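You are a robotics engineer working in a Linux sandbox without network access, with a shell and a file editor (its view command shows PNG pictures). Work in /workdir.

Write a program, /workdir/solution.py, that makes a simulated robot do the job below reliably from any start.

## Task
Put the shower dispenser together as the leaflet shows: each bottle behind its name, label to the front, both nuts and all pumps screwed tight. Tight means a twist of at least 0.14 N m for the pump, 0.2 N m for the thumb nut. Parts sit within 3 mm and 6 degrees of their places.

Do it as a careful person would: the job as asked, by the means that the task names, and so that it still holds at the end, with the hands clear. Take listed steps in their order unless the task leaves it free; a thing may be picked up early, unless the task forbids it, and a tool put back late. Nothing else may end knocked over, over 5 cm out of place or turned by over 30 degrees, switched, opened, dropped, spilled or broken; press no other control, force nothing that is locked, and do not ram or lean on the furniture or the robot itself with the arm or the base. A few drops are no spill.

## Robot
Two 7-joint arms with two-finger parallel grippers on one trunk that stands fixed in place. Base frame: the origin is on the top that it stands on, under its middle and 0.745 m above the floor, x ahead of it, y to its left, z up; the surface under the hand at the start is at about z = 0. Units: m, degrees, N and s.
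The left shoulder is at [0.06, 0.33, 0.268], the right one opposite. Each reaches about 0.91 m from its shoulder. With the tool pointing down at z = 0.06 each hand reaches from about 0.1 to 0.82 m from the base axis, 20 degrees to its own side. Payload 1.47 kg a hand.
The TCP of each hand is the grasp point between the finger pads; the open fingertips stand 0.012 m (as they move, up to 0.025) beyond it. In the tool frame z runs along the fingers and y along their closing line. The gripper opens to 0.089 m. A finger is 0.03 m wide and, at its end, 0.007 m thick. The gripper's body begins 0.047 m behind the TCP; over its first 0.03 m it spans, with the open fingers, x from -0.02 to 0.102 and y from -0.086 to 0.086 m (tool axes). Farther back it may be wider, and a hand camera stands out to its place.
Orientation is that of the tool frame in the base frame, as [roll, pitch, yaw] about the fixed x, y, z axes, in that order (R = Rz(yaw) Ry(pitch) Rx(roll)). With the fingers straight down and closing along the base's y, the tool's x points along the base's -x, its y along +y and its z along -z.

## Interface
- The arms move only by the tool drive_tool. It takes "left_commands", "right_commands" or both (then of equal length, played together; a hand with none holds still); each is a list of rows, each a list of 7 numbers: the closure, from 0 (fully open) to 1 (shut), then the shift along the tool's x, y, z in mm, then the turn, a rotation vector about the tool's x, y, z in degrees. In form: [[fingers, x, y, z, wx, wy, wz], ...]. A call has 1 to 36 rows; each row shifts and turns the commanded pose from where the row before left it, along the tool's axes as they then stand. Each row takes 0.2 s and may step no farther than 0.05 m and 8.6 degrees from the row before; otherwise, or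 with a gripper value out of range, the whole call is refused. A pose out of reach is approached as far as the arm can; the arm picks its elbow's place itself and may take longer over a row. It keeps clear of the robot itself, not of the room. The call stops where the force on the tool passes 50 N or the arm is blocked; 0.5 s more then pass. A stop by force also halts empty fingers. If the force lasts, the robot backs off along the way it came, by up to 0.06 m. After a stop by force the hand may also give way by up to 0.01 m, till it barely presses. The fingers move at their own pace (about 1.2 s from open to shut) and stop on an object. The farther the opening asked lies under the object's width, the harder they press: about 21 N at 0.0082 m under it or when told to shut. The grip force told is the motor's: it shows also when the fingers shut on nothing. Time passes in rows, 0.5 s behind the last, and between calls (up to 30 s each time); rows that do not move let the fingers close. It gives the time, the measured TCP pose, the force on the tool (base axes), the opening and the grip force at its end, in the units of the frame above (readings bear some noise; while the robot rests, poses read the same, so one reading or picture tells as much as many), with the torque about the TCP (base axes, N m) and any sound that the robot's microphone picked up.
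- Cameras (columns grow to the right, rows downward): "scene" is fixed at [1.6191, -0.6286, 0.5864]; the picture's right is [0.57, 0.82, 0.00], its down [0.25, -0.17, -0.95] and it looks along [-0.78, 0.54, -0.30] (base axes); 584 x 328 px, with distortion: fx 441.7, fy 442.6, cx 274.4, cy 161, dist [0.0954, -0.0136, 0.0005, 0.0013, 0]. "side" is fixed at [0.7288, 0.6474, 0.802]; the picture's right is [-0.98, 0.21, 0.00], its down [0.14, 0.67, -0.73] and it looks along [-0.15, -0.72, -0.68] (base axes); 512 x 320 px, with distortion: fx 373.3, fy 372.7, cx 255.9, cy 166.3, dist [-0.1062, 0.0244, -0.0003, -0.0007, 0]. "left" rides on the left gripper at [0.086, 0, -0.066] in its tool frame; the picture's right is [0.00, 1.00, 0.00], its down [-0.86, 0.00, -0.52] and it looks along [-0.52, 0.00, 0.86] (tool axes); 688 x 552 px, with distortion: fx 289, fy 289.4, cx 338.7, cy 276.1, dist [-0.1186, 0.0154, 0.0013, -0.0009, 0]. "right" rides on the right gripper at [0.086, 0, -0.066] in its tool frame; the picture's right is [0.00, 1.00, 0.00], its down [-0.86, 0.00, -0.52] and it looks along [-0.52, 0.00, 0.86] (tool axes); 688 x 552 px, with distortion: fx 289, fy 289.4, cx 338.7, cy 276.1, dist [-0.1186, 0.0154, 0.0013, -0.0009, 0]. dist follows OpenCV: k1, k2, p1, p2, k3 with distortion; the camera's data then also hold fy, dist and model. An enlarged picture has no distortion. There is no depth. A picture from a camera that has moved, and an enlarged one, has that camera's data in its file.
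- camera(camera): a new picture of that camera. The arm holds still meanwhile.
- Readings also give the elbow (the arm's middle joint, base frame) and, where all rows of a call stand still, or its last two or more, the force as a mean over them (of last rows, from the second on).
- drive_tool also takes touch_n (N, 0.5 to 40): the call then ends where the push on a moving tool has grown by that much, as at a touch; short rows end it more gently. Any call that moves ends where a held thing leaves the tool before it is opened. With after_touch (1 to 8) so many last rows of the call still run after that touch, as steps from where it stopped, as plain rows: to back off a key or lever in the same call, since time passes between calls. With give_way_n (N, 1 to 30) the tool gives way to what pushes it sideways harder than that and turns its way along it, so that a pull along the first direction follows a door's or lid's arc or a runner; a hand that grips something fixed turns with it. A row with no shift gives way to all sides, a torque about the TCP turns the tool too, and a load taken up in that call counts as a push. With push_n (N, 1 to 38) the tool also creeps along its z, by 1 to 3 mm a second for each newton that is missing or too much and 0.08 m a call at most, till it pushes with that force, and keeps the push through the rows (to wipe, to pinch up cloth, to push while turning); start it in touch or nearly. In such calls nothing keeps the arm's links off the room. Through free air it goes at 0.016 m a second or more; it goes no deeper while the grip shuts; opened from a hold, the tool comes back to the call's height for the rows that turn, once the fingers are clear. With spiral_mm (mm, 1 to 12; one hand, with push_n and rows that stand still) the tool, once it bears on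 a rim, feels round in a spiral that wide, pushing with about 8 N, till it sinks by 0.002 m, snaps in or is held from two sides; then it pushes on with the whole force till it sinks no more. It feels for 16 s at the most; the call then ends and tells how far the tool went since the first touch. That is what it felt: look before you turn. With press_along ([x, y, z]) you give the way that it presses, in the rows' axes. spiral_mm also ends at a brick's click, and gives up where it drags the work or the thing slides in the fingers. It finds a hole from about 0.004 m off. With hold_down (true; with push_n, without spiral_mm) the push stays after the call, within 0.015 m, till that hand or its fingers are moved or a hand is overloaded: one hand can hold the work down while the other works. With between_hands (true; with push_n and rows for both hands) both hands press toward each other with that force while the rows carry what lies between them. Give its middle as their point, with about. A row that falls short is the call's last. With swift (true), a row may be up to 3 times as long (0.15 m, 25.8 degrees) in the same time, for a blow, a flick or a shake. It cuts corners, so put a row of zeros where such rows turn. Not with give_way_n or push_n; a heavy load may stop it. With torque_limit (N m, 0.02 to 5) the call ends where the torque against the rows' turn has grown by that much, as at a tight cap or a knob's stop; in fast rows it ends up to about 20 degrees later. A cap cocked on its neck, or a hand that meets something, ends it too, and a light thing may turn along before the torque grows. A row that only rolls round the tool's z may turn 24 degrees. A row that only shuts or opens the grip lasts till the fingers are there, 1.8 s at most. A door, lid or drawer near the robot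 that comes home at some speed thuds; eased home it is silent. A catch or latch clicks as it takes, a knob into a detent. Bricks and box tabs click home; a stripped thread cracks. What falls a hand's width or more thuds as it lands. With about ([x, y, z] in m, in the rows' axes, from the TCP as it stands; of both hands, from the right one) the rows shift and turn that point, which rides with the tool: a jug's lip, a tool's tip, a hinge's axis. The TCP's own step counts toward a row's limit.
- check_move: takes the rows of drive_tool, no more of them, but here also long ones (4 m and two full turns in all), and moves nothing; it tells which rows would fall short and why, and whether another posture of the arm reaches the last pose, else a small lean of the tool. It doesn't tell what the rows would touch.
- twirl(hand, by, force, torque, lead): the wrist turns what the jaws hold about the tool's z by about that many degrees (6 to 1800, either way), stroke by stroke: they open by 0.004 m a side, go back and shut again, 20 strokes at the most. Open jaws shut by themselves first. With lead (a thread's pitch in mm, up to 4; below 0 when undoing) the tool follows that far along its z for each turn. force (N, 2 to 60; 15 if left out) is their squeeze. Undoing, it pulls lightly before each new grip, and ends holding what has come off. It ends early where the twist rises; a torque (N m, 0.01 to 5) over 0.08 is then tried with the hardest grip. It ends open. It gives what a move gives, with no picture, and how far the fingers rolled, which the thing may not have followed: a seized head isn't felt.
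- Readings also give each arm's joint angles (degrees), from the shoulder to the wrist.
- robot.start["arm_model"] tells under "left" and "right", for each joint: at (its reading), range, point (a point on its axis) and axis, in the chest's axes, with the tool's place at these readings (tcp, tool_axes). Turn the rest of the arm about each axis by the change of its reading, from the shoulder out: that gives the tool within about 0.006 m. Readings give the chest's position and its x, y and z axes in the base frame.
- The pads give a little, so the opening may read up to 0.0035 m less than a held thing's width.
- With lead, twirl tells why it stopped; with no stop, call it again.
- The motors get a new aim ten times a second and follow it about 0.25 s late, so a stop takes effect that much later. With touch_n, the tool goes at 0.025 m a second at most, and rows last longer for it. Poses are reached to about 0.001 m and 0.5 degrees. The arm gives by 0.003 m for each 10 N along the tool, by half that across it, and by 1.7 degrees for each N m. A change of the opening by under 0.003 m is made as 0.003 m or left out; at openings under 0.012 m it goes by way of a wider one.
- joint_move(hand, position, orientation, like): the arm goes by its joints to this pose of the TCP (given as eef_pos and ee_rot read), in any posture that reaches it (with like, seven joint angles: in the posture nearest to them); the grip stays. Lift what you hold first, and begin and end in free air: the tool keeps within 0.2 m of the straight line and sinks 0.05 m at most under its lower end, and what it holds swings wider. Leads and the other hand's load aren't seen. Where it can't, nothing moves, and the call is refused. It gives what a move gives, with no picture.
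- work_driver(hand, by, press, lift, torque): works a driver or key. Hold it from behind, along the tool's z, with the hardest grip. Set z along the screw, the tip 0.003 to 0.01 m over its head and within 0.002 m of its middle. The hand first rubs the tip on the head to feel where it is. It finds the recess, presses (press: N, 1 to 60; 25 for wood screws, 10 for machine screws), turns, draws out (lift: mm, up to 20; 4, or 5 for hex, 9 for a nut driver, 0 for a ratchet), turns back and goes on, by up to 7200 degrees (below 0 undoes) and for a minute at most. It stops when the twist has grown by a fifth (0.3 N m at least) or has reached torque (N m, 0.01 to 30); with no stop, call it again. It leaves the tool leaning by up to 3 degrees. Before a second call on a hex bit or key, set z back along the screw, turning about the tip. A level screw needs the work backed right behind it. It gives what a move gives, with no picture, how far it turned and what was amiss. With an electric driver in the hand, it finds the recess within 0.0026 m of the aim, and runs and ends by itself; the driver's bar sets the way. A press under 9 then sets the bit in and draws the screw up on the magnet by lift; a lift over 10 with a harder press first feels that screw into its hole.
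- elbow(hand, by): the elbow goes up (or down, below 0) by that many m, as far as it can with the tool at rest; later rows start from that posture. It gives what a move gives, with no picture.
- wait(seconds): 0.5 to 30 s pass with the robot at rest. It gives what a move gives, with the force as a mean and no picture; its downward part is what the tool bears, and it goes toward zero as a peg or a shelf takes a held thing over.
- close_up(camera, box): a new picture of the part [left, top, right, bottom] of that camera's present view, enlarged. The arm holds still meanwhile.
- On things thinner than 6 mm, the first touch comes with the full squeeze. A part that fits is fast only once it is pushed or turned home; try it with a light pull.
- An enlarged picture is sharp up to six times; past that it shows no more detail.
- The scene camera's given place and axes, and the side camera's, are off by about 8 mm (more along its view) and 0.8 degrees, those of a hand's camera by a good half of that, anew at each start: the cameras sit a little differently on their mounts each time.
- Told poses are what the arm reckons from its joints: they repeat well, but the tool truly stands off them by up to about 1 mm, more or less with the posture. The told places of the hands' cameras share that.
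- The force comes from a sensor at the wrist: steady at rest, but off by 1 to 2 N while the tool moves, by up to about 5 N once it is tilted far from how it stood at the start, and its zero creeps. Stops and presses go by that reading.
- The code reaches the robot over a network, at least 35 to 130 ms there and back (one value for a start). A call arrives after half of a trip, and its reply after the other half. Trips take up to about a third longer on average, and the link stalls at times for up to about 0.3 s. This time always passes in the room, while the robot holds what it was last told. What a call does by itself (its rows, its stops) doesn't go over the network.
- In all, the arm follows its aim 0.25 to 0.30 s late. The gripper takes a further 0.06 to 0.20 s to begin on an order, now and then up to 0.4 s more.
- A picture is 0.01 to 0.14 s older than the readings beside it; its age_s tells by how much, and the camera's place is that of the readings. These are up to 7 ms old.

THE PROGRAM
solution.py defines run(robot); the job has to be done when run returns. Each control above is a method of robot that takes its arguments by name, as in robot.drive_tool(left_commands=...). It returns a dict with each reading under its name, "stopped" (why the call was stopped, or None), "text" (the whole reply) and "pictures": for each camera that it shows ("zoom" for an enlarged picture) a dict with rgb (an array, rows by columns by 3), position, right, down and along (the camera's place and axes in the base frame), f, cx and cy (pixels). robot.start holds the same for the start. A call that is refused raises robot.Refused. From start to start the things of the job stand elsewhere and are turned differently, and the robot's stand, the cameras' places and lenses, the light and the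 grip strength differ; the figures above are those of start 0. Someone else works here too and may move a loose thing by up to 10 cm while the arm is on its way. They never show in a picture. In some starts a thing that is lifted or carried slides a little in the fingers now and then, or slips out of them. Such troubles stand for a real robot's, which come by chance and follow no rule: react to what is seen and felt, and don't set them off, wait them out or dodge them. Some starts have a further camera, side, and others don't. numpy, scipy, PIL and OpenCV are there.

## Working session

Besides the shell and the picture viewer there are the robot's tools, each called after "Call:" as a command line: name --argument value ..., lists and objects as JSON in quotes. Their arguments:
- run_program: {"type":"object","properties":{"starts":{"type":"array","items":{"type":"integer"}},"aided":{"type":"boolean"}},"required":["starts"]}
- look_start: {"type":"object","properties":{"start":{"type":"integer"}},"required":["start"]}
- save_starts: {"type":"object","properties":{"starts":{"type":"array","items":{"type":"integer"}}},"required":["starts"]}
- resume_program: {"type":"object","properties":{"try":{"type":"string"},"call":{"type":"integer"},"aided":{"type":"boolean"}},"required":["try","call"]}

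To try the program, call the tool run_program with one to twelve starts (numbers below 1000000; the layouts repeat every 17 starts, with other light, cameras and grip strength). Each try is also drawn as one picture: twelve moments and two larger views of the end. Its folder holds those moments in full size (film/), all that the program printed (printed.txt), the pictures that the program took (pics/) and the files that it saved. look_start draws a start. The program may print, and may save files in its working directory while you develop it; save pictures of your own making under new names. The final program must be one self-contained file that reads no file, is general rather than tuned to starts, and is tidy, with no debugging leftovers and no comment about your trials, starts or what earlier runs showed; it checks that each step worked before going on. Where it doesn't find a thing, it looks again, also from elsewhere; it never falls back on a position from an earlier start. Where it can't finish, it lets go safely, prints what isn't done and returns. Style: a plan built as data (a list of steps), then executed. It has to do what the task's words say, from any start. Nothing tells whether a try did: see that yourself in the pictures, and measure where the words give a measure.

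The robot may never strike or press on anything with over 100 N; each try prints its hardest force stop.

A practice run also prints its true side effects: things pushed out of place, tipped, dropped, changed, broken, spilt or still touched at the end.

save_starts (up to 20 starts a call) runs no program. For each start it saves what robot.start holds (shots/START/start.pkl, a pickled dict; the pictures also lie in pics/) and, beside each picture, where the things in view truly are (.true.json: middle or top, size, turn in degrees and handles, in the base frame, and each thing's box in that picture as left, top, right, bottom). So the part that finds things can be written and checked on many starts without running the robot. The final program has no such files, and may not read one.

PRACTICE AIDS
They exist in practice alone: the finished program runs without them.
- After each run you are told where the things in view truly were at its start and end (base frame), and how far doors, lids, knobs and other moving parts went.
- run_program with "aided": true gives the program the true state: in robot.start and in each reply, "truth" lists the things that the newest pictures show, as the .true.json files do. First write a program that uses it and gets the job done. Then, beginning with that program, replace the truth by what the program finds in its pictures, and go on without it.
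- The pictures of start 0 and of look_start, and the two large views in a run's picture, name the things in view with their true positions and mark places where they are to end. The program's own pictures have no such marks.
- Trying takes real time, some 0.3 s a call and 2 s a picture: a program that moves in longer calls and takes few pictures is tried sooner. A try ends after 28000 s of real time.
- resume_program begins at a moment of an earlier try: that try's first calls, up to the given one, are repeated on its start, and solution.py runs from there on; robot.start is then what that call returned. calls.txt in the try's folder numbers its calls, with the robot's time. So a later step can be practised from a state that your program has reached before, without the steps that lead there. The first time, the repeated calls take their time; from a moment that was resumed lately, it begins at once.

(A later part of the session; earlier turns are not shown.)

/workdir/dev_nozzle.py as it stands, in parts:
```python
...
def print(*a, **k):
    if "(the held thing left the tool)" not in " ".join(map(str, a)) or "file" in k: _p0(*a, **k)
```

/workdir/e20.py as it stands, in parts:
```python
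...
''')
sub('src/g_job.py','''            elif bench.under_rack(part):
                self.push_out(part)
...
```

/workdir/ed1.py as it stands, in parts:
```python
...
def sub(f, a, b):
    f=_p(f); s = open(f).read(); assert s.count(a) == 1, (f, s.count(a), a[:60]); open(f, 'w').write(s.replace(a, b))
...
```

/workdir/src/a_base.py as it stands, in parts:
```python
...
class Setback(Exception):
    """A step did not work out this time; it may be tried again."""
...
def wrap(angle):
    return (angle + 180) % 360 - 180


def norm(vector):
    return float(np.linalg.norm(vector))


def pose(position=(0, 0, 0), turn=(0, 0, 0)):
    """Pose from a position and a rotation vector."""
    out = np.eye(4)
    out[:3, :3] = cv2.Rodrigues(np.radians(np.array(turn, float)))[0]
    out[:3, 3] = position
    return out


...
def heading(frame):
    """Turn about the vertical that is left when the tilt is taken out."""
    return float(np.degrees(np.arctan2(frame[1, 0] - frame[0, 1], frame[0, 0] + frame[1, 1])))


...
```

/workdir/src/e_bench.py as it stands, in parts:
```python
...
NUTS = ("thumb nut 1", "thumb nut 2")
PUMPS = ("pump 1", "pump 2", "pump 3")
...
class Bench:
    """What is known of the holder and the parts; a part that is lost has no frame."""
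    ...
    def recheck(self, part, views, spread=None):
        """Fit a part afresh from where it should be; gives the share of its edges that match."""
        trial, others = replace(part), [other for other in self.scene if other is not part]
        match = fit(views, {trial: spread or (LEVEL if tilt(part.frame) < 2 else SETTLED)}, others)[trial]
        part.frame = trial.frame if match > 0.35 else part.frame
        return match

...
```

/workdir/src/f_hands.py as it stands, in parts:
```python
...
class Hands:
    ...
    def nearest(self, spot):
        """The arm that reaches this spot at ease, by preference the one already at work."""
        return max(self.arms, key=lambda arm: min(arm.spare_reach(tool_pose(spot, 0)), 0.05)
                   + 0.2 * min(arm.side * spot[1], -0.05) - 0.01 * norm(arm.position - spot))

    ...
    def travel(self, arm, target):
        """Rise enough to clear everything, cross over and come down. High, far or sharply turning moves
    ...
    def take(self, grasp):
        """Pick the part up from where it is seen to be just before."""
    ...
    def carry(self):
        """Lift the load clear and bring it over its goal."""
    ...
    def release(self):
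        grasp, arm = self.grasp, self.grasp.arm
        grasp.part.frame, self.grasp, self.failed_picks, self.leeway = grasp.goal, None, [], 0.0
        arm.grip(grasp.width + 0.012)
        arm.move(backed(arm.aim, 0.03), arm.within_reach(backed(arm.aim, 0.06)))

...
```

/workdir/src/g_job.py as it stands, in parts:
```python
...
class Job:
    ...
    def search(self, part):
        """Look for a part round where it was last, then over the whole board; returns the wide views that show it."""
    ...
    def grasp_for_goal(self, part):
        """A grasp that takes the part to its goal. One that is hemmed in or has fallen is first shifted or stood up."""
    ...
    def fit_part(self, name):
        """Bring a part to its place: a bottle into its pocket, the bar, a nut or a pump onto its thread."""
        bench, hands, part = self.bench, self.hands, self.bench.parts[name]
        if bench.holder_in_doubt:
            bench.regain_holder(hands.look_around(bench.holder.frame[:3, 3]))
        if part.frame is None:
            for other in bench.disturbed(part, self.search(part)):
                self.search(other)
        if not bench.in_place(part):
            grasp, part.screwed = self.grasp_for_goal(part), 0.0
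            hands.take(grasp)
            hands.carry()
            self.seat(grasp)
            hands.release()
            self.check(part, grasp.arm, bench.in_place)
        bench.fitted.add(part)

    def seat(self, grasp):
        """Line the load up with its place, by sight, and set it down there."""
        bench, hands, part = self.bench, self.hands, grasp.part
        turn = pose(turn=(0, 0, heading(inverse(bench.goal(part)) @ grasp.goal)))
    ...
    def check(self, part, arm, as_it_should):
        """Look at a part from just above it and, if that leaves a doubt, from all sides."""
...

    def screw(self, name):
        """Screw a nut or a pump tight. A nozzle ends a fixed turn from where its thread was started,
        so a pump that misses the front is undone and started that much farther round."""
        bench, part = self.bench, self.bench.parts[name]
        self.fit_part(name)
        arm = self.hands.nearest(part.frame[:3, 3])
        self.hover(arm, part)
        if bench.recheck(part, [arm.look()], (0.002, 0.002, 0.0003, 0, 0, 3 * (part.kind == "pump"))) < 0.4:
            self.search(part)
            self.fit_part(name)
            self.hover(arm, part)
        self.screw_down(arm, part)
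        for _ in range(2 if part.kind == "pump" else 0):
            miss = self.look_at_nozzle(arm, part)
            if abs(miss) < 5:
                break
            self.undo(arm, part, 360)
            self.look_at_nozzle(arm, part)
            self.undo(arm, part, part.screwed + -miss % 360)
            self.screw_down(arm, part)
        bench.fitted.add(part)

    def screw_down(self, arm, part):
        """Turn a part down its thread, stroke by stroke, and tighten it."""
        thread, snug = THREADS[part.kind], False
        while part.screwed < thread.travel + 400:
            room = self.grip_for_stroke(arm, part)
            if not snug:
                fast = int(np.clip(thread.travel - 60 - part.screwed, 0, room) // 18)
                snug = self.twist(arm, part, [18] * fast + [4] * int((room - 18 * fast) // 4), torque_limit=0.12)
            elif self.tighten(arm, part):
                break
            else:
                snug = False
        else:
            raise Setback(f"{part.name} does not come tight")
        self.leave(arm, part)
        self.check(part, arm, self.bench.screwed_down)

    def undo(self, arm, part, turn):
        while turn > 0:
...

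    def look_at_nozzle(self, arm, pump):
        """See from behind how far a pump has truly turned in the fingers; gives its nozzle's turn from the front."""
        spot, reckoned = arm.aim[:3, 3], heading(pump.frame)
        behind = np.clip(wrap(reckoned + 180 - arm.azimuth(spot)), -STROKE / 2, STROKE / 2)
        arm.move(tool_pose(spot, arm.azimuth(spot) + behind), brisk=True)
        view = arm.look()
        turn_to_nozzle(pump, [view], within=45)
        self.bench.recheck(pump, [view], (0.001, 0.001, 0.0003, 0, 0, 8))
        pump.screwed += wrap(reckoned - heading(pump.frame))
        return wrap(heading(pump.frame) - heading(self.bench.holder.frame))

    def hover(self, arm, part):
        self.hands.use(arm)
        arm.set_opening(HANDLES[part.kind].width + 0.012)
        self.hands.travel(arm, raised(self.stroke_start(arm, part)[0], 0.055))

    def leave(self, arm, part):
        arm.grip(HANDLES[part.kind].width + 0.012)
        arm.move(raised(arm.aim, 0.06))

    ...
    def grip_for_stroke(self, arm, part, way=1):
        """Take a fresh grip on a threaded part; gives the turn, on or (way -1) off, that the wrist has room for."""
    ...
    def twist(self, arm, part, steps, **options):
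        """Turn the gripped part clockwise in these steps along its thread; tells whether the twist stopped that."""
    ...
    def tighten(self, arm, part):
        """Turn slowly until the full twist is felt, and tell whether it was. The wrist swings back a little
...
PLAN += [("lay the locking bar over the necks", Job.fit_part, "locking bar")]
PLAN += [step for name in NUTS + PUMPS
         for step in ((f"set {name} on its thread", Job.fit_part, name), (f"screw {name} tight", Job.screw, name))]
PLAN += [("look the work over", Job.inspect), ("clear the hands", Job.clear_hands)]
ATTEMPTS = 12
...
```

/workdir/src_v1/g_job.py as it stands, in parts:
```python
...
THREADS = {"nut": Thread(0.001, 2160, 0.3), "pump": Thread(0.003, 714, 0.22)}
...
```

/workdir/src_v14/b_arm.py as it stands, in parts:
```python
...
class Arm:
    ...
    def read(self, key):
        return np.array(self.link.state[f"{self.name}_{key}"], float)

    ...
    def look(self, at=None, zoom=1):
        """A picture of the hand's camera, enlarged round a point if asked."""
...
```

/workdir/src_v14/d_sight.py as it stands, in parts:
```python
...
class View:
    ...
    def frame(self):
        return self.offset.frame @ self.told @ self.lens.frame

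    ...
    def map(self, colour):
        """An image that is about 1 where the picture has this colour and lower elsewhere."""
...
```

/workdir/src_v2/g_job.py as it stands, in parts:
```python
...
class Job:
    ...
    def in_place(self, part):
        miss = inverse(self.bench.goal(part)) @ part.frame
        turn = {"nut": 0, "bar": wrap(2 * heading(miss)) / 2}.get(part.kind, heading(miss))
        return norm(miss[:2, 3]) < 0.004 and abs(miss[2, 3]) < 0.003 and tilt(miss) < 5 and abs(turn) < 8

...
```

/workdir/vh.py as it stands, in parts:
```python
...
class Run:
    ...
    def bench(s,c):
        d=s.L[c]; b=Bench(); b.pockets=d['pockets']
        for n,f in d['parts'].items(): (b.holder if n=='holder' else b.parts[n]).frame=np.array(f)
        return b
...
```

```bash
cd /workdir && cat src/e_bench.py; cat dev_nozzle.py dev_log.py dev_exp7.py lg.sh
```

```text
# ---------------------------------------------------------------- where everything is

BOTTLES = {"shampoo bottle": "orange", "shower gel bottle": "green", "hand soap bottle": "blue"}
NUTS = ("thumb nut 1", "thumb nut 2")
PUMPS = ("pump 1", "pump 2", "pump 3")

LEVEL = (0.01, 0.01, 0.0005, 0, 0, 8)
STANDING = (0.01, 0.01, 0.003, 0, 0, 8)
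FREE = (0.01, 0.01, 0.01, 8, 8, 8)
ON_MOUNT = (0.005, 0.005, 0.005, 0.5, 0.5, 0.5)
RECKONED = (0.001, 0.001, 0, 0, 0, 0)
IN_FINGERS = (0.0015, 0.0015, 0.006, 1.5, 1.5, 1.5)

LYING = (0.01, 0.01, 0.002, 2, 2, 8)
SETTLED = (0.002, 0.002, 0.0005, 1, 1, 3)
ZOOMS = {"bottle": 1, "bar": 1, "nut": 3, "pump": 2}


def yaws(step, span=360, spin=0, tip=0):
    """Rotation vectors of a part that is spun about its axis, tipped over, and turned to each yaw."""
    angles = [(yaw, tip, spin) for yaw in range(0, span, step)]
    return Rotation.from_euler("ZYZ", angles, degrees=True).as_rotvec(degrees=True)


# The ways in which each kind comes to rest, the proper one first: its heart's height over the board, and its turns.
NUT_TIPS = {0: 0.009, 180: 0.007, 90: NUT_RADIUS, 42: 0.0114}
RESTS = {
    "bottle": [(0.06, yaws(15, 90)), (BOTTLE_HALF, yaws(15, tip=90))],
    "bar": [(BAR_REST + 0.005, yaws(5, 180)), (0.005, yaws(5, 180))],
    "nut": [(height, yaws(30 if tip % 180 else 360, tip=tip)) for tip, height in NUT_TIPS.items()],
    "pump": [(RACK_TOP + 0.015, yaws(20)), (0.016, yaws(20, spin=60, tip=90)), (0.016, yaws(20, spin=-60, tip=90))],
}


def upside_down(height):
    return pose((0, 0, height), (180, 0, 0))


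def heart(part):
    return apply(part.frame, HEARTS[part.kind])


def fallen(part):
    return part.kind != "bar" and tilt(part.frame) > 25


def overturned(part):
    return part.kind == "nut" and tilt(part.frame) > 135


def nut_on_end(part):
    return part.kind == "nut" and abs(part.frame[2, 2]) > 0.9


def underside(kind, frame):
    """The height of a part's lowest point."""
    tube_end = [ring(TUBE_RADIUS, -TUBE_LENGTH)] * (kind == "pump")
    return apply(frame, np.vstack(SHAPES[kind].pieces + tube_end))[:, 2].min()


def resting(kind, frame):
    """A pose of the same attitude that has the part's heart over the origin and its lowest point at its height."""
    return pose(-np.r_[apply(frame, HEARTS[kind])[:2], underside(kind, frame)]) @ frame


def freedom_of(part):
    """How a fit may move a part that is taken to be at rest."""
    if part.kind == "nut" and abs(underside("nut", part.frame) - BOARD_TOP) < 0.001:
        return LEVEL
    return LYING if tilt(part.frame) > 2 else STANDING


def cameras_of(views):
    """What a fit may change in the places of the cameras that took these views."""
    return {body: spread for view in views for body, spread in ((view.lens, ON_MOUNT), (view.offset, RECKONED))}


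def nut_at_rest(frame):
    """The nearest pose in which a nut can lie on the board."""
    tip = min(NUT_TIPS, key=lambda tip: abs(tip - tilt(frame)))
    spot = np.r_[apply(frame, HEARTS["nut"])[:2], BOARD_TOP]
    return upright(spot, bearing(frame[:3, 2])) @ resting("nut", pose(turn=(0, tip, 0)))


def laid_flat(frame):
    """The nearest attitude in which a bottle lies on one of its faces."""
    spin = 90 * round(bearing(frame[2] * (-1, 1, 0, 0)) / 90)
    return upright((0, 0, 0), bearing(frame[:3, 2])) @ pose(turn=(0, 90, 0)) @ pose(turn=(0, 0, spin))


def push_from(frame):
    """The level shift that takes the tube of a pump in this pose right through under the rack."""
    return pose(frame[:3, 2] * (-0.068, -0.068, 0))


def turn_to_nozzle(pump, views, within=180):
    """Spin a pump's frame to where the views show something narrow and black stand out from its body."""
    spins, shown = poses(np.zeros(3), np.outer(range(-within, within, 5), UP)), 0
    probes = at_each(spins, pairs(np.linspace(0.018, 0.03, 4), (0,), 0.035))
    for view in views:
        eye, pixels = apply(inverse(pump.frame), view.frame[:3, 3]), view.pixels(apply(pump.frame, probes))
        aside = (pixels[:, -1:] - pixels[:, :1]) @ [[0, 1], [-1, 0]]
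        aside *= 0.008 * view.focal / norm(eye) / (np.linalg.norm(aside, axis=2, keepdims=True) + 1e-9)
        left, middle, right = (sample(view.map(pump.colour), pixels + side * aside) for side in (-1, 0, 1))
        seen = ~PUMP_BODY.blocks(eye, probes.reshape(-1, 3), 9).reshape(middle.shape) * sample(view.clear, pixels)
        shown += seen * (np.clip(middle - np.maximum(left, right), 0, 0.3) + 0.2 * np.clip(middle - 0.45, -0.15, 0.2))
    pump.frame = pump.frame @ spins[np.argmax(shown.sum(axis=1))]


class Bench:
    """What is known of the holder and the parts; a part that is lost has no frame."""

    def __init__(self):
        self.holder = Part("holder", "holder", "black")
        self.rack = Part("rack", "rack", "wood")
        self.parts = {name: Part(name, "bottle", colour) for name, colour in BOTTLES.items()}
        self.parts["locking bar"] = Part("locking bar", "bar", "steel")
        self.parts.update({name: Part(name, "nut", "brass") for name in NUTS})
        self.parts.update({name: Part(name, "pump", "black") for name in PUMPS})
        self.pockets, self.fitted, self.fixtures, self.leaflet = {}, set(), [], []
        self.holder_in_doubt = False

    @property
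    def known(self):
        return [part for part in (self.holder, *self.parts.values()) if part.frame is not None]

    @property
    def scene(self):
        return self.known + [self.rack] * (self.rack.frame is not None)

    def obstacles(self, without=None):
        if not self.fixtures:
            return [Box(np.eye(4), (-1, -1, -0.1), (1, 1, 0.27))]
        parts = [part for part in self.scene if part is not without]
        return self.fixtures + [box for part in parts for box in solids(part.kind, part.frame)]

    def spot_holder(self, views):
        """The holder's rough pose, front and back not told apart, or None."""
        spots = pairs(np.arange(0.15, 0.85, 0.015), np.arange(-0.6, 0.6, 0.015), BOARD_TOP + HEARTS["holder"][2])
        best, found = 0.45, None
        for frame in candidates(views, self.holder, spots, yaws(10, 180), (0.008, 0.008, 0, 0, 0, 5), 4):
            for view in views:
                trial = replace(self.holder, frame=frame)
                match = fit([view], {trial: LEVEL}, reaches=(10, 8, 5, 3))[trial]
                match *= in_sight(view, apply(trial.frame, PROBES["holder"][0]), []).mean()
                if match > best:
                    best, found = match, trial.frame
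        return found

    def calibrate(self, views):
        """Learn each camera's colours and true place from the holder, and read its name plates."""
        board = apply(self.holder.frame, pairs((-0.075, -0.065, 0.065, 0.08, 0.095), np.linspace(-0.13, 0.13, 27), 0))
        for lens in {view.lens for view in views}:
            lens.board = np.median(np.vstack([sample(view.rgb, view.pixels(board))[in_sight(view, board, [])]
                                              for view in views if view.lens is lens] + [lens.board]), axis=0)
        return self.align(views) > 0.75 and self.read_plates(views)

    def align(self, views):
        """Fit the holder and the cameras to the views together; gives the share of its edges that match."""
        for reaches in ((12, 8, 5), (4, 3, 2, 2)):
            match = fit(views, {self.holder: LEVEL, **cameras_of(views)}, reaches=reaches)
            for view in views:
                view.renew()
        return match[self.holder]

    def read_plates(self, views):
        """The name plates mark the holder's front, and each has the colour of its bottle."""
        readings, face = [], block((0.0315, -0.024, 0.018), (0.0315, 0.024, 0.026), 0.004)
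        for frame in (self.holder.frame, self.holder.frame @ pose(turn=(0, 0, 180))):
            facing = [view for view in views if apply(inverse(frame), view.frame[:3, 3])[0] > 0.06]
            plates = [apply(frame, face + (0, y, 0)) for y in POCKET_YS]
            for names in permutations(BOTTLES) if facing else ():
                shown = [max(sample(view.map(BOTTLES[name]), view.pixels(plate)).mean() for view in facing)
                         for name, plate in zip(names, plates)]
                readings.append((np.mean(shown), frame, names))
        shown, frame, names = max(readings, key=lambda reading: reading[0], default=(-1, None, None))
        if shown < 0.1:
            return False
        self.holder.frame, self.pockets = frame, dict(zip(names, POCKET_YS))
        return True

    def note_fixtures(self, views):
        """The table, the board and the leaflet. Unless that is seen standing, all behind the board counts as taken."""
        frame, leaflet = self.holder.frame, Part("leaflet", "leaflet", "pale")
        spots = pairs(np.arange(0.1, 0.8, 0.02), np.arange(-0.5, 0.5, 0.02), 0.118)
        turns, spread = yaws(10, tip=-LEAFLET_LEAN), (0.015, 0.015, 0, 0, 0, 4)
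        for leaflet.frame in candidates(views, leaflet, spots, turns, spread, 3):
            if fit(views, {leaflet: LEVEL}, [self.holder], reaches=(20, 12, 8, 5, 3))[leaflet] > 0.72:
                self.leaflet = solids("leaflet", leaflet.frame)
                break
        table, board = Box(frame, (-1, -1, -0.1), (1, 1, -BOARD_TOP)), Box(frame, (-0.1, -0.36, -0.1), (0.19, 0.36, 0))
        behind = [Box(frame, (-0.5, -0.27, 0), (x, 0.4, z)) for x, z in ((-0.125, 0.2), (-0.19, 0.28))]
        self.fixtures = [table, board, *(self.leaflet or behind)]

    def spots(self, part, heights):
        """Places where the part's heart may be, away from other things of its colour."""
        step = 0.012 if part.kind == "bottle" else 0.006
        grid = np.meshgrid(np.arange(-0.2, 0.28, step), np.arange(-0.5, 0.5, step), heights)
        spots = apply(self.holder.frame, np.stack(grid, axis=-1).reshape(-1, 3))
        for other in self.known:
            if other is not part and other.colour == part.colour:
                for box in solids(other.kind, other.frame):
                    spots = spots[box.distance(spots) > 0.01]
        return spots

    def best_fit(self, part, views, frames, sure, spread=None):
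        """Fit the part from each of the poses; gives how well the best one does, and where it ends."""
        best = (0, None)
        for frame in frames:
            trial = replace(part, frame=frame)
            if part.kind == "bar" and tilt(frame) > 90:
                trial.frame = frame @ upside_down(BAR_THICK)
            if part.kind == "bottle":
                self.turn_to_label(trial, views)
            freedom = {trial: spread or freedom_of(trial)}
            if part.kind == "pump":
                fit(views, freedom, self.scene, reaches=(8, 5))
                turn_to_nozzle(trial, views)
            score = fit(views, freedom, self.scene)[trial]
            if score > sure - 0.5 and not any(other.kind == part.kind and norm(heart(other) - heart(trial)) < 0.015
                                              for other in self.known):
                best = max(best, (score + likeness(views, trial, trial.frame[None], self.scene)[0], trial.frame),
                           key=lambda result: result[0])
        return best

    def find(self, part, views, hints=(), any_rest=False, sure=1.05):
        """Search the views for a part that stands or, if allowed for, has fallen; tells whether it was found."""
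        part.frame, frames = None, list(hints)
        if not views:
            return False
        spread = (0.005, 0.005, 0, 0, 0, 3 if part.kind == "bar" else 10)
        for height, turns in RESTS[part.kind][:None if any_rest else 1]:
            frames += candidates(views, part, self.spots(part, height), turns, spread, 3 if any_rest else 6)
        score, frame = self.best_fit(part, views, frames, sure)
        if any_rest:
            frames = [frame] * (frame is not None)
            if score < 1.5:
                spots, turns = self.spots(part, np.arange(0, 0.16, 0.008)), Rotation.random(500, random_state=0)
                frames += candidates(views, part, spots, turns.as_rotvec(degrees=True), (0.005,) * 3 + (12,) * 3, 8)
            askew = self.best_fit(part, views, frames, sure, FREE)
            if part.kind == "nut" and askew[0] and -0.004 < underside("nut", askew[1]) - BOARD_TOP < 0.009:
                askew = self.best_fit(part, views, [nut_at_rest(askew[1])], sure)
            if askew[0] > score + 0.05:
                score, frame = askew
        part.frame = frame if score > sure else None
        return score > sure

    def turn_to_label(self, bottle, views):
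        """Turn a bottle's frame to the face that most likely bears the label; gives that face's lead, and the faces
        by likelihood. Grazing views count for little, as the glossy faces then mirror their surroundings."""
        faces, evidence = bottle.frame @ poses(np.zeros(3), yaws(90)), np.zeros(4)
        others = [other for other in self.known if other.name != bottle.name]
        for (index, face), view in product(enumerate(faces), views):
            label = apply(face, block((BOTTLE_HALF, -0.012, 0.045), (BOTTLE_HALF, 0.012, 0.075), 0.008))
            way, seen = view.frame[:3, 3] - label.mean(axis=0), in_sight(view, label, others)
            slant = way @ face[:3, 0] / norm(way)
            if slant > 0.22 and seen.mean() > 0.5:
                pale, own = (sample(view.map(colour), view.pixels(label[seen])) for colour in ("pale", bottle.colour))
                evidence[index] += np.clip(np.median(pale - own) - 0.3, -0.7, 0.7) * (slant - 0.18)
        order = np.argsort(-evidence, kind="stable")
        bottle.frame = faces[order[0]]
        return evidence[order[0]] - evidence[order[1]], faces[order]

    def settle(self, views):
        """Fit the cameras and everything found to all the views at once, and note where the parts are kept."""
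        spreads = {part: LEVEL if part.kind != "pump" else STANDING for part in self.known}
        fit(views, {**spreads, **cameras_of(views)}, self.known, reaches=(3, 2, 2))
        for names, axis in ((NUTS, 1), (PUMPS, 0)):
            frames = sorted((self.parts[name].frame for name in names),
                            key=lambda frame: (inverse(self.holder.frame) @ frame)[axis, 3])
            for name, frame in zip(names, frames):
                self.parts[name].frame = frame
        for part in self.parts.values():
            part.home = part.frame
        first, _, last = (self.parts[name].frame[:3, 3] for name in PUMPS)
        self.rack.frame = upright((first + last) / 2 - UP * RACK_TOP, bearing(last - first) + 90)
        self.fixtures += solids("bar rest", self.parts["locking bar"].home)

    def lose(self, part, where=None):
        part.last_seen, part.frame = part.frame if where is None else where, None
        self.fitted.discard(part)

    def recheck(self, part, views, spread=None):
        """Fit a part afresh from where it should be; gives the share of its edges that match."""
        trial, others = replace(part), [other for other in self.scene if other is not part]
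        match = fit(views, {trial: spread or (LEVEL if tilt(part.frame) < 2 else SETTLED)}, others)[trial]
        part.frame = trial.frame if match > 0.35 else part.frame
        return match

    def disturbed(self, part, views):
        """The loose parts round this one that the views do not show where they were."""
        return [other for other in self.known[1:] if other is not part and other not in self.fitted
                and norm((heart(other) - heart(part))[:2]) < 0.16 and self.recheck(other, views) < 0.4]

    def move_holder(self, frame):
        for part in self.fitted:
            part.frame = frame @ inverse(self.holder.frame) @ part.frame
        self.holder.frame = frame

    def follow_holder(self, views):
        """Take up a small shift of the holder, as these views see it."""
        trial, parts = replace(self.holder), self.known[1:]
        match = fit(views, {trial: (0.002, 0.002, 0.0003, 0, 0, 0.4)}, parts, reaches=(5, 3, 2))[trial]
        if match > 0.6:
            self.move_holder(trial.frame)
        elif match < 0.45 and sum(len(Edges(view, trial, parts, 2).points) for view in views) > 40:
            self.holder_in_doubt = True
            raise Setback("the holder is not where it was seen")

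    def regain_holder(self, views):
        """Find the holder again after it has been moved."""
        for frame in (self.holder.frame, self.spot_holder(views)):
            if frame is None:
                continue
            if abs(wrap(heading(frame) - heading(self.holder.frame))) > 90:
                frame = frame @ pose(turn=(0, 0, 180))
            trial, before = replace(self.holder, frame=frame), self.holder.frame
            self.move_holder(frame)
            self.holder_in_doubt = fit(views, {trial: LEVEL}, self.known[1:])[trial] < 0.65
            self.move_holder(before if self.holder_in_doubt else trial.frame)
            if not self.holder_in_doubt:
                return
        raise Setback("the holder is not to be found")

    def in_fingers(self, part, view, tool):
        """Fit a held part, which may have slid along the fingers."""
        trials = [replace(part, frame=pose(tool[:3, 2] * slide) @ part.frame)
                  for slide in (0, 0.003, -0.003, 0.006, 0.009, 0.012)]
        matches = [fit([view], {trial: IN_FINGERS}, reaches=(8, 6, 4, 3, 2))[trial] for trial in trials]
        best = int(np.argmax(np.array(matches) - 0.01 * np.arange(len(trials))))
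        if matches[best] > 0.45:
            part.frame = trials[best].frame

    def bottle_under(self, pump):
        pocket = POCKET_YS[PUMPS.index(pump.name)]
        return next(self.parts[name] for name, y in self.pockets.items() if y == pocket)

    def follow_neck(self, pump, view):
        """A bottle has some play in its pocket, so see where the neck for this pump is."""
        bottle = self.bottle_under(pump)
        neck = replace(bottle, kind="neck")
        others = [other for other in self.known if other is not bottle]
        if fit([view], {neck: (0.002, 0.002, 0.0005, 0, 0, 0)}, others, reaches=(6, 4, 3, 2))[neck] > 0.5:
            bottle.frame = neck.frame

    def goal(self, part):
        """Where a part belongs; for a nut or a pump, where it rests on the start of its thread."""
        holder = self.holder.frame
        if part.kind == "bottle":
            return holder @ pose((0, self.pockets[part.name], BASE_TOP))
        if part.kind == "bar":
            return holder @ pose((0, 0, POST_TOP))
        thread = THREADS[part.kind]
        if part.kind == "nut":
            return holder @ pose((0, POST_YS[NUTS.index(part.name)], POST_TOP + BAR_THICK + thread.depth))
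        seat = apply(self.bottle_under(part).frame, (0, 0, COLLAR_SEAT + thread.depth))
        return upright(seat, heading(holder) + wrap(thread.travel + 4))

    def in_place(self, part):
        miss = inverse(self.goal(part)) @ part.frame
        depth = THREADS[part.kind].depth if part.kind in THREADS else 0
        turn = wrap(2 * heading(miss)) / 2 if part.kind == "bar" else heading(miss)
        return (norm(miss[:2, 3]) < 0.004 and -depth - 0.003 < miss[2, 3] < 0.003 and tilt(miss) < 5
                and (abs(turn) < 8 or part.kind == "nut" or part.screwed > 0))

    def screwed_down(self, part):
        height = part.frame[2, 3] - self.goal(part)[2, 3] + THREADS[part.kind].depth
        return self.in_place(part) and height < 0.0025

    def under_rack(self, part):
        if part.kind != "nut" or self.rack.frame is None:
            return False
        x, y, z = apply(inverse(self.rack.frame), heart(part))
        return abs(x) < RACK_HALF + NUT_RADIUS and RACK_ENDS[0] < y < RACK_ENDS[1] and z < RACK_SHELF

    def pushing_places(self, pump, nut):
        """Poses of a nearly level pump whose tube, just outside the rack, points at the nut under it."""
        x, y, _ = apply(inverse(self.rack.frame), heart(nut))
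        self.lose(nut)
        boxes, places = self.obstacles(without=pump), []
        for side, slant, spin in product((1, -1), (0, 20, -20, 40, -40), (0, 180)):
            way = (RACK_HALF + 0.008 - side * x) / np.cos(np.radians(slant))
            tip = self.rack.frame @ upright((x, y, 0.009), slant + 90 - 90 * side) @ pose((way, 0, 0), (0, 77, 0))
            start = tip @ upright((0, 0, TUBE_LENGTH), spin)
            points = np.vstack([apply(frame, outline("pump")) for frame in (start, push_from(start) @ start)])
            places += [start] * (clearance(points, boxes) > 0.002)
        return places

    def free_spots(self, part):
        """Bare places on the board that are not close under the robot, the nearest to the part first."""
        spots = apply(self.holder.frame, pairs(np.arange(-0.05, 0.16, 0.04), np.arange(-0.32, 0.22, 0.04), 0))
        boxes = self.obstacles(without=part)
        room = np.array(list(product(*[np.linspace(-0.04, 0.04, 5)] * 2, (0.008, 0.015, 0.03, 0.06, 0.1))))
        spots = [spot for spot in spots if spot[0] > 0.2 and clearance(room + spot, boxes) > 0.005]
        return [pose(spot) for spot in sorted(spots, key=lambda spot: norm(spot - heart(part)))]

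    def next_places(self, part):
        """Where the part is to go next: to its goal or, if it has fallen, somewhere to stand."""
        if not fallen(part):
            return [self.goal(part)]
        return [self.goal(part), part.home] if part.kind == "pump" else self.free_spots(part)[:3]

    def resting_places(self, part):
        """Poses that have room for the part in much the attitude in which it rests now."""
        if part.kind in ("bar", "pump") and not fallen(part):
            return [part.home]
        boxes, places = self.obstacles(without=part), []
        attitude = laid_flat(part.frame) if part.kind == "bottle" and fallen(part) else part.frame
        for spot, turn in product(self.free_spots(part), (0,) if nut_on_end(part) else range(0, 360, 30)):
            frame = spot @ pose(turn=(0, 0, turn)) @ resting(part.kind, attitude)
            points = apply(frame, outline(part.kind))
            points[:, 2] = np.maximum(points[:, 2], BOARD_TOP + 0.02)
            places += [frame] * (clearance(points, boxes) > 0.012)
        return places


# ==== dev only: pumps started at wrong headings, no nuts
PLAN = [s for s in PLAN if "nut" not in s[0] and "look the" not in s[0]]
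_goal = Bench.goal
Bench.goal = lambda self, p: _goal(self, p) @ pose(turn=(0, 0, {"pump 1": -20, "pump 2": 14, "pump 3": -9}.get(p.name, 0)))
_lan = Job.look_at_nozzle
def _l(self, arm, pump):
    before = pump.screwed; r = _lan(self, arm, pump)
    t = min((x for x in self.link.state["truth"] if x["name"] == "pump"), key=lambda x: norm(np.array(x["centre"][:2]) - pump.frame[:2, 3]))
    print(pump.name, round(before), round(pump.screwed), "seen", round(r), "true", round(wrap(t["yaw"] - 90 - heading(self.bench.holder.frame))))
    return r
Job.look_at_nozzle = _l
_p0 = print
def print(*a, **k):
    if "(the held thing left the tool)" not in " ".join(map(str, a)) or "file" in k: _p0(*a, **k)


# ==== dev only
import json as _json, traceback as _tb, time as _time, sys as _sys, pickle as _pk
_count = [0]; _truth = [None]; _job = [None]
_act = Link.act
def _callers():
    f = _sys._getframe(2); out = []
    while f:
        if f.f_code.co_name not in ("look", "_logged", "run", "act", "wrapped"): out.append(f.f_code.co_name)
        if len(out) == 2: break
        f = f.f_back
    return "<".join(out)
def _logged(self, control, **arguments):
    _count[0] += 1
    log = open("log.txt", "a")
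    try:
        r = _act(self, control, **arguments)
    except Setback as s:
        print(_count[0], control, "REFUSED", s, file=log); raise
    h = arguments.get("hand") or arguments.get("camera") or ("left" if "left_commands" in arguments else "right")
    if r.get("pictures"):
        tag = _callers(); _truth[0] = r.get("truth")
        b = _job[0].bench
        with open("truth.jsonl", "a") as f:
            f.write(_json.dumps({"call": _count[0], "tag": tag, "cams": list(r["pictures"]), "cam": h, "truth": r.get("truth"),
                "state": {k: v for k, v in self.state.items() if k.startswith(h)},
                "lens": {a.name: [a.lens.frame, a.lens.board, a.offset.frame] for a in _job[0].hands.arms},
                "parts": {p.name: p.frame for p in b.known}, "pockets": b.pockets}, default=lambda o: np.asarray(o).tolist()) + "\n")
        print(_count[0], control, h, tag, file=log)
    elif h + "_eef_pos" in r:
        ex = [x for x in r["text"].split("\n") if not x.startswith(("t:", "left_", "right_", "chest", "left joints", "right joints"))]
        rows = arguments.get(h + "_commands", [])
        opts = {k: (np.round(np.array(v, float), 2).tolist()) for k, v in arguments.items() if not k.endswith("_commands") and k not in ("hand", "position", "orientation", "like")}
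        print(_count[0], "%.0f" % r.get("t", 0), h[0], control[:5], len(rows), opts or "", r[h + "_eef_pos"], r[h + "_ee_rot"], "F", r[h + "_contact_force"], "M", r[h + "_moment"],
              "op", r[h + "_opening"], r[h + "_finger_force"], "j", [round(x) for x in r[h + "_joint angles"]][::2], " | ".join(ex), file=log)
        if "leant" in r["text"] or "thud" in r["text"] or "crack" in r["text"]: print("NOTE", " | ".join(ex)[:150])
    return r
Link.act = _logged
_print = print
def print(*a, **k):
    if "file" not in k:
        _print(*a, file=open("log.txt", "a"))
        a = (f"[{_count[0]}]",) + a
    _print(*a, **k)
def _note(*a): _print("  #", *a, file=open("log.txt", "a"))
def _d(a, b):
    d = inverse(a) @ b; return np.round(np.r_[d[:3, 3] * 1000, turn_of(d)], 1).tolist()
_fit = fit; _last = [None]
def fit(*a, **k):
    r = _fit(*a, **k); _last[0] = {p.name: round(m, 2) for p, m in r.items()}; return r
def _wrap(cls, name, part_of):
    inner = getattr(cls, name)
    def wrapped(self, *a, **k):
        p = part_of(self, a); before = p.frame
        try: r = inner(self, *a, **k)
        except Setback: _note(name, p.name, "SETBACK", _last[0]); raise
        _note(name, p.name, r if r is None or isinstance(r, (bool, np.bool_)) else round(r, 2), _last[0],
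              _d(before, p.frame) if before is not None and p.frame is not None else None if p.frame is None else ("at", _d(self.holder.frame, p.frame)))
        return r
    setattr(cls, name, wrapped)
_wrap(Bench, "recheck", lambda s, a: a[0]); _wrap(Bench, "in_fingers", lambda s, a: a[0]); _wrap(Bench, "find", lambda s, a: a[0])
_wrap(Bench, "follow_holder", lambda s, a: s.holder); _wrap(Bench, "follow_neck", lambda s, a: s.bottle_under(a[0])); _wrap(Bench, "calibrate", lambda s, a: s.holder)
_init = Job.__init__
def _i(self, robot): _job[0] = self; _init(self, robot)
Job.__init__ = _i
def _titled(title, action):
    def go(job, *a):
        _note("STEP", title); action(job, *a)
        if title.startswith("screw"): _note("turned", round(job.bench.parts[a[0]].screwed))
    return go
PLAN = [(s[0], _titled(s[0], s[1]), *s[2:]) for s in PLAN]
_run = run
def run(robot):
    t0 = _time.time()
    try:
        _run(robot)
    except Exception:
        print(_tb.format_exc())
    b = _job[0].bench
    for p in b.known[1:]: _note("end", p.name, _d(b.holder.frame, p.frame))
    print("real time", round(_time.time() - t0), "cpu", round(_time.process_time()), "turned", [round(p.screwed) for p in b.parts.values() if p.screwed])


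MODE = "slow"
def run(robot):
    job = Job.__new__(Job); link = job.link = Link(robot)
    arm = min((Arm(link, n) for n in ("left", "right")), key=lambda a: a.position[2]); arm.closure = 1.0
    def say(tag, r=None):
        t = link.act("camera", camera=arm.name)["truth"]
        t = [x for x in t if x["name"].startswith(("pump", "shower gel")) and abs(x["centre"][1] + 0.03) < 0.02]
        print(tag, r, arm.position.round(4).tolist(), round(tool_yaw(arm.tool), 1), "F", arm.read("contact_force").tolist(), "Mz", arm.read("moment")[2], [(x["centre"], x.get("yaw"), x.get("tilt")) for x in t])
        return t[-1]
    t = say("start")
    part = Part("pump 2", "pump", "black", upright(arm.position - UP * hold_of("pump", 0)[2, 3], t["yaw"] - 90))
    if MODE == "press":
        arm.drive([np.zeros(6)] * 5, push_n=5); say("pressed")
    room = arm.yaw - arm.azimuth(arm.position) + STROKE / 2
    if MODE == "slow":
        job.twist(arm, part, [1.5] * 8); room -= 12; say("slow")
    for k in range(6):
        fast = int(np.clip(654 - part.screwed, 0, room) // 18)
        snug = job.twist(arm, part, [18] * fast + [4] * int((room - 18 * fast) // 4), torque_limit=0.12)
        if k > 2: say(f"stroke {part.screwed:.0f}", snug)
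        if snug: break
        room = job.grip_for_stroke(arm, part)
    arm.grip(0.045)
#!/bin/bash
# lg.sh rundir from to
awk -v a=$2 -v b=$3 '{ if ($1 ~ /^[0-9]+$/) n=$1; if (n>=a && n<=b) print }' runs/$1/log.txt | sed 's/; the commanded pose[^|]*//; s/the force on the tool changed by as much as was asked/TOUCH/; s/ hand)/)/' | cut -c1-${4:-330}
```

```bash
cd /workdir && cat ed1.py && cat > e205.py <<'EOF'
from ed1 import *
sub('g_job', '''        if not bench.in_place(part):
            grasp, part.screwed = self.grasp_for_goal(part), 0.0
            hands.take(grasp)
            hands.carry()
            self.seat(grasp)
            hands.release()
            self.check(part, grasp.arm, bench.in_place)
        bench.fitted.add(part)
''', '''        if not bench.in_place(part):
            self.bring(part)
        bench.fitted.add(part)

    def bring(self, part):
        grasp, part.screwed = self.grasp_for_goal(part), 0.0
        self.hands.take(grasp)
        self.hands.carry()
        self.seat(grasp)
        self.hands.release()
        self.check(part, grasp.arm, self.bench.in_place)
''')
s = open('src/g_job.py').read()
a, b = s.index('    def screw(self, name):'), s.index('    def look_at_nozzle(')
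s = s[:a] + '''    def screw(self, name):
        """Turn a nut or a pump down its thread, stroke by stroke, and tighten it; gives the arm that did it."""
        part = self.bench.parts[name]
        self.fit_part(name)
        thread, arm = THREADS[part.kind], self.hands.nearest(part.frame[:3, 3])
        self.hover(arm, part)
        if self.bench.recheck(part, [arm.look()], (0.002, 0.002, 0.0003, 0, 0, 3 * (part.kind == "pump"))) < 0.4:
            self.search(part)
            self.fit_part(name)
            self.hover(arm, part)
        snug = False
        while part.screwed < thread.travel + 400:
            room = self.grip_for_stroke(arm, part)
            if not snug:
                fast = int(np.clip(thread.travel - 60 - part.screwed, 0, room) // 18)
                snug = self.twist(arm, part, [18] * fast + [4] * int((room - 18 * fast) // 4), torque_limit=0.12)
            elif self.tighten(arm, part):
                break
            else:
                snug = False
        else:
            raise Setback(f"{name} does not come tight")
        self.leave(arm, part)
        self.check(part, arm, self.bench.screwed_down)
        self.bench.fitted.add(part)
        return arm

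    def screw_pump(self, name):
        """A nozzle ends a fixed turn from where its thread caught, so a pump that misses the front is set on afresh."""
        pump = self.bench.parts[name]
        for tries_left in (2, 1, 0):
            arm = self.screw(name)
            miss = abs(self.look_at_nozzle(arm, pump))
            if miss < 5.5:
                return
            if tries_left:
                self.unscrew(arm, pump, 270)
                self.look_at_nozzle(arm, pump)
                self.unscrew(arm, pump, pump.screwed)
                self.bring(pump)
        print(f"Not done: {name} is tight, but its nozzle is {miss:.0f} degrees off the front.")

    def unscrew(self, arm, part, turn):
        while turn > 0:
            stroke = min(turn, self.grip_for_stroke(arm, part, way=-1))
            count = int(stroke // 12) + 1
            self.twist(arm, part, [-stroke / count] * count)
            turn -= stroke
        self.leave(arm, part)

''' + s[b:]
s = s.replace('''PLAN += [step for name in NUTS + PUMPS
         for step in ((f"set {name} on its thread", Job.fit_part, name), (f"screw {name} tight", Job.screw, name))]
''', '''PLAN += [step for names, screw in ((NUTS, Job.screw), (PUMPS, Job.screw_pump)) for name in names
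         for step in ((f"set {name} on its thread", Job.fit_part, name), (f"screw {name} tight", screw, name))]
''')
open('src/g_job.py', 'w').write(s)
EOF
python3 e205.py; ls runs | grep '^064'; for d in runs/064*; do echo $d; grep -h "seen" $d/printed.txt | tr '\n' ';' | sed 's/pump //g; s/\[[0-9]*\] //g' | cut -c1-900; echo; done
```

```text
import re,os
def _p(f): return f if os.path.exists(f) else f'/workdir/src/{f}.py'
def sub(f, a, b):
    f=_p(f); s = open(f).read(); assert s.count(a) == 1, (f, s.count(a), a[:60]); open(f, 'w').write(s.replace(a, b))
def cut(f, a, z, b):
    f=_p(f); s = open(f).read(); assert s.count(a) == 1, (f, s.count(a), a[:60]); i = s.index(a); j = s.index(z, i) if z else len(s); open(f, 'w').write(s[:i] + b + s[j:])
064_start11
064_start15
064_start16
064_start161
064_start166
064_start6
064_start9
runs/064_start11
1 719 717 seen -17 true -19;1 357 365 seen -25 true -27;1 748 745 seen -29 true -31;1 385 393 seen -37 true -38;2 719 712 seen 20 true 20;2 352 353 seen 19 true 19;2 746 742 seen -29 true -31;2 382 391 seen -38 true -40;3 718 714 seen -5 true -7;3 354 354 seen -5 true -7;3 771 771 seen -58 true -58;3 411 411 seen -58 true -58;

runs/064_start15
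1 717 717 seen -17 true -17;1 357 357 seen -17 true -17;1 736 734 seen -16 true -16;1 374 374 seen -16 true -16;2 719 717 seen 15 true 15;2 357 357 seen 15 true 14;2 744 741 seen -25 true -25;2 381 381 seen -25 true -25;3 717 716 seen -7 true -7;3 356 356 seen -7 true -7;3 773 772 seen -56 true -57;3 412 412 seen -56 true -57;

runs/064_start16
1 718 717 seen -19 true -19;1 357 357 seen -19 true -19;1 751 751 seen -32 true -32;1 391 391 seen -32 true -32;2 717 719 seen 13 true 14;2 359 360 seen 12 true 13;2 746 746 seen -26 true -26;2 386 386 seen -26 true -26;3 719 718 seen -8 true -10;3 358 360 seen -10 true -11;3 750 748 seen -29 true -31;3 388 389 seen -30 true -31;

runs/064_start161
1 719 718 seen -20 true -20;1 358 358 seen -20 true -20;1 746 746 seen -27 true -27;1 386 386 seen -27 true -26;2 718 718 seen 15 true 15;2 358 358 seen 15 true 15;2 743 741 seen -23 true -25;2 381 381 seen -23 true -25;3 718 716 seen -7 true -8;3 356 356 seen -7 true -8;3 752 753 seen -38 true -36;3 394 394 seen -38 true -37;

runs/064_start166
stand the shower gel bottle behind its name: the shower gel bottle is not where it was seen;1 719 719 seen -20 true -20;1 359 374 seen -35 true -36;1 777 764 seen -45 true -45;1 404 419 seen -60 true -61;2 736 723 seen 11 true 11;2 363 367 seen 6 true 6;2 778 782 seen -59 true -59;2 422 453 seen -90 true -75;3 725 719 seen -10 true -11;3 359 373 seen -23 true -25;3 797 783 seen -63 true -64;3 423 456 seen -96 true -79;

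runs/064_start6
1 717 718 seen -19 true -18;1 358 359 seen -20 true -18;1 764 762 seen -43 true -43;1 402 402 seen -44 true -44;2 717 716 seen 18 true 16;2 355 356 seen 18 true 17;2 778 779 seen -64 true -63;2 419 419 seen -63 true -63;3 718 719 seen -8 true -8;3 359 359 seen -8 true -8;3 752 751 seen -32 true -32;3 391 392 seen -33 true -33;

runs/064_start9
1 717 717 seen -18 true -19;1 357 357 seen -19 true -20;1 778 781 seen -64 true -63;1 421 422 seen -65 true -63;2 717 717 seen 14 true 14;2 357 359 seen 13 true 12;2 770 767 seen -49 true -49;2 407 407 seen -50 true -49;3 719 718 seen -7 true -8;3 358 358 seen -7 true -8;3 779 780 seen -61 true -61;3 420 420 seen -62 true -62;
```

```bash
cd /workdir && sed -i 's/self.unscrew(arm, pump, 270)/self.unscrew(arm, pump, 360)/' src/g_job.py && cat > dev_nozzle.py <<'EOF'


# ==== dev only: pumps started at wrong headings, no nuts
PLAN = [s for s in PLAN if "nut" not in s[0] and "look the" not in s[0]]
_goal = Bench.goal; _offs = {"pump 1": -25, "pump 2": 14, "pump 3": -9}
Bench.goal = lambda self, p: _goal(self, p) @ pose(turn=(0, 0, _offs.get(p.name, 0)))
_lan = Job.look_at_nozzle
def _l(self, arm, pump):
    before = pump.screwed; r = _lan(self, arm, pump); _offs.pop(pump.name, 0)
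    t = min((x for x in self.link.state["truth"] if x["name"] == "pump"), key=lambda x: norm(np.array(x["centre"][:2]) - pump.frame[:2, 3]))
    print(pump.name[-1], round(before), "seen", round(r), "true", round(wrap(t["yaw"] - 90 - heading(self.bench.holder.frame))))
    return r
Job.look_at_nozzle = _l
_p0 = print
def print(*a, **k):
    if "(the held thing left the tool)" not in " ".join(map(str, a)) or "file" in k: _p0(*a, **k)
EOF
./build.sh dev_nozzle.py dev_log.py
```

```text
2232 solution.py
```

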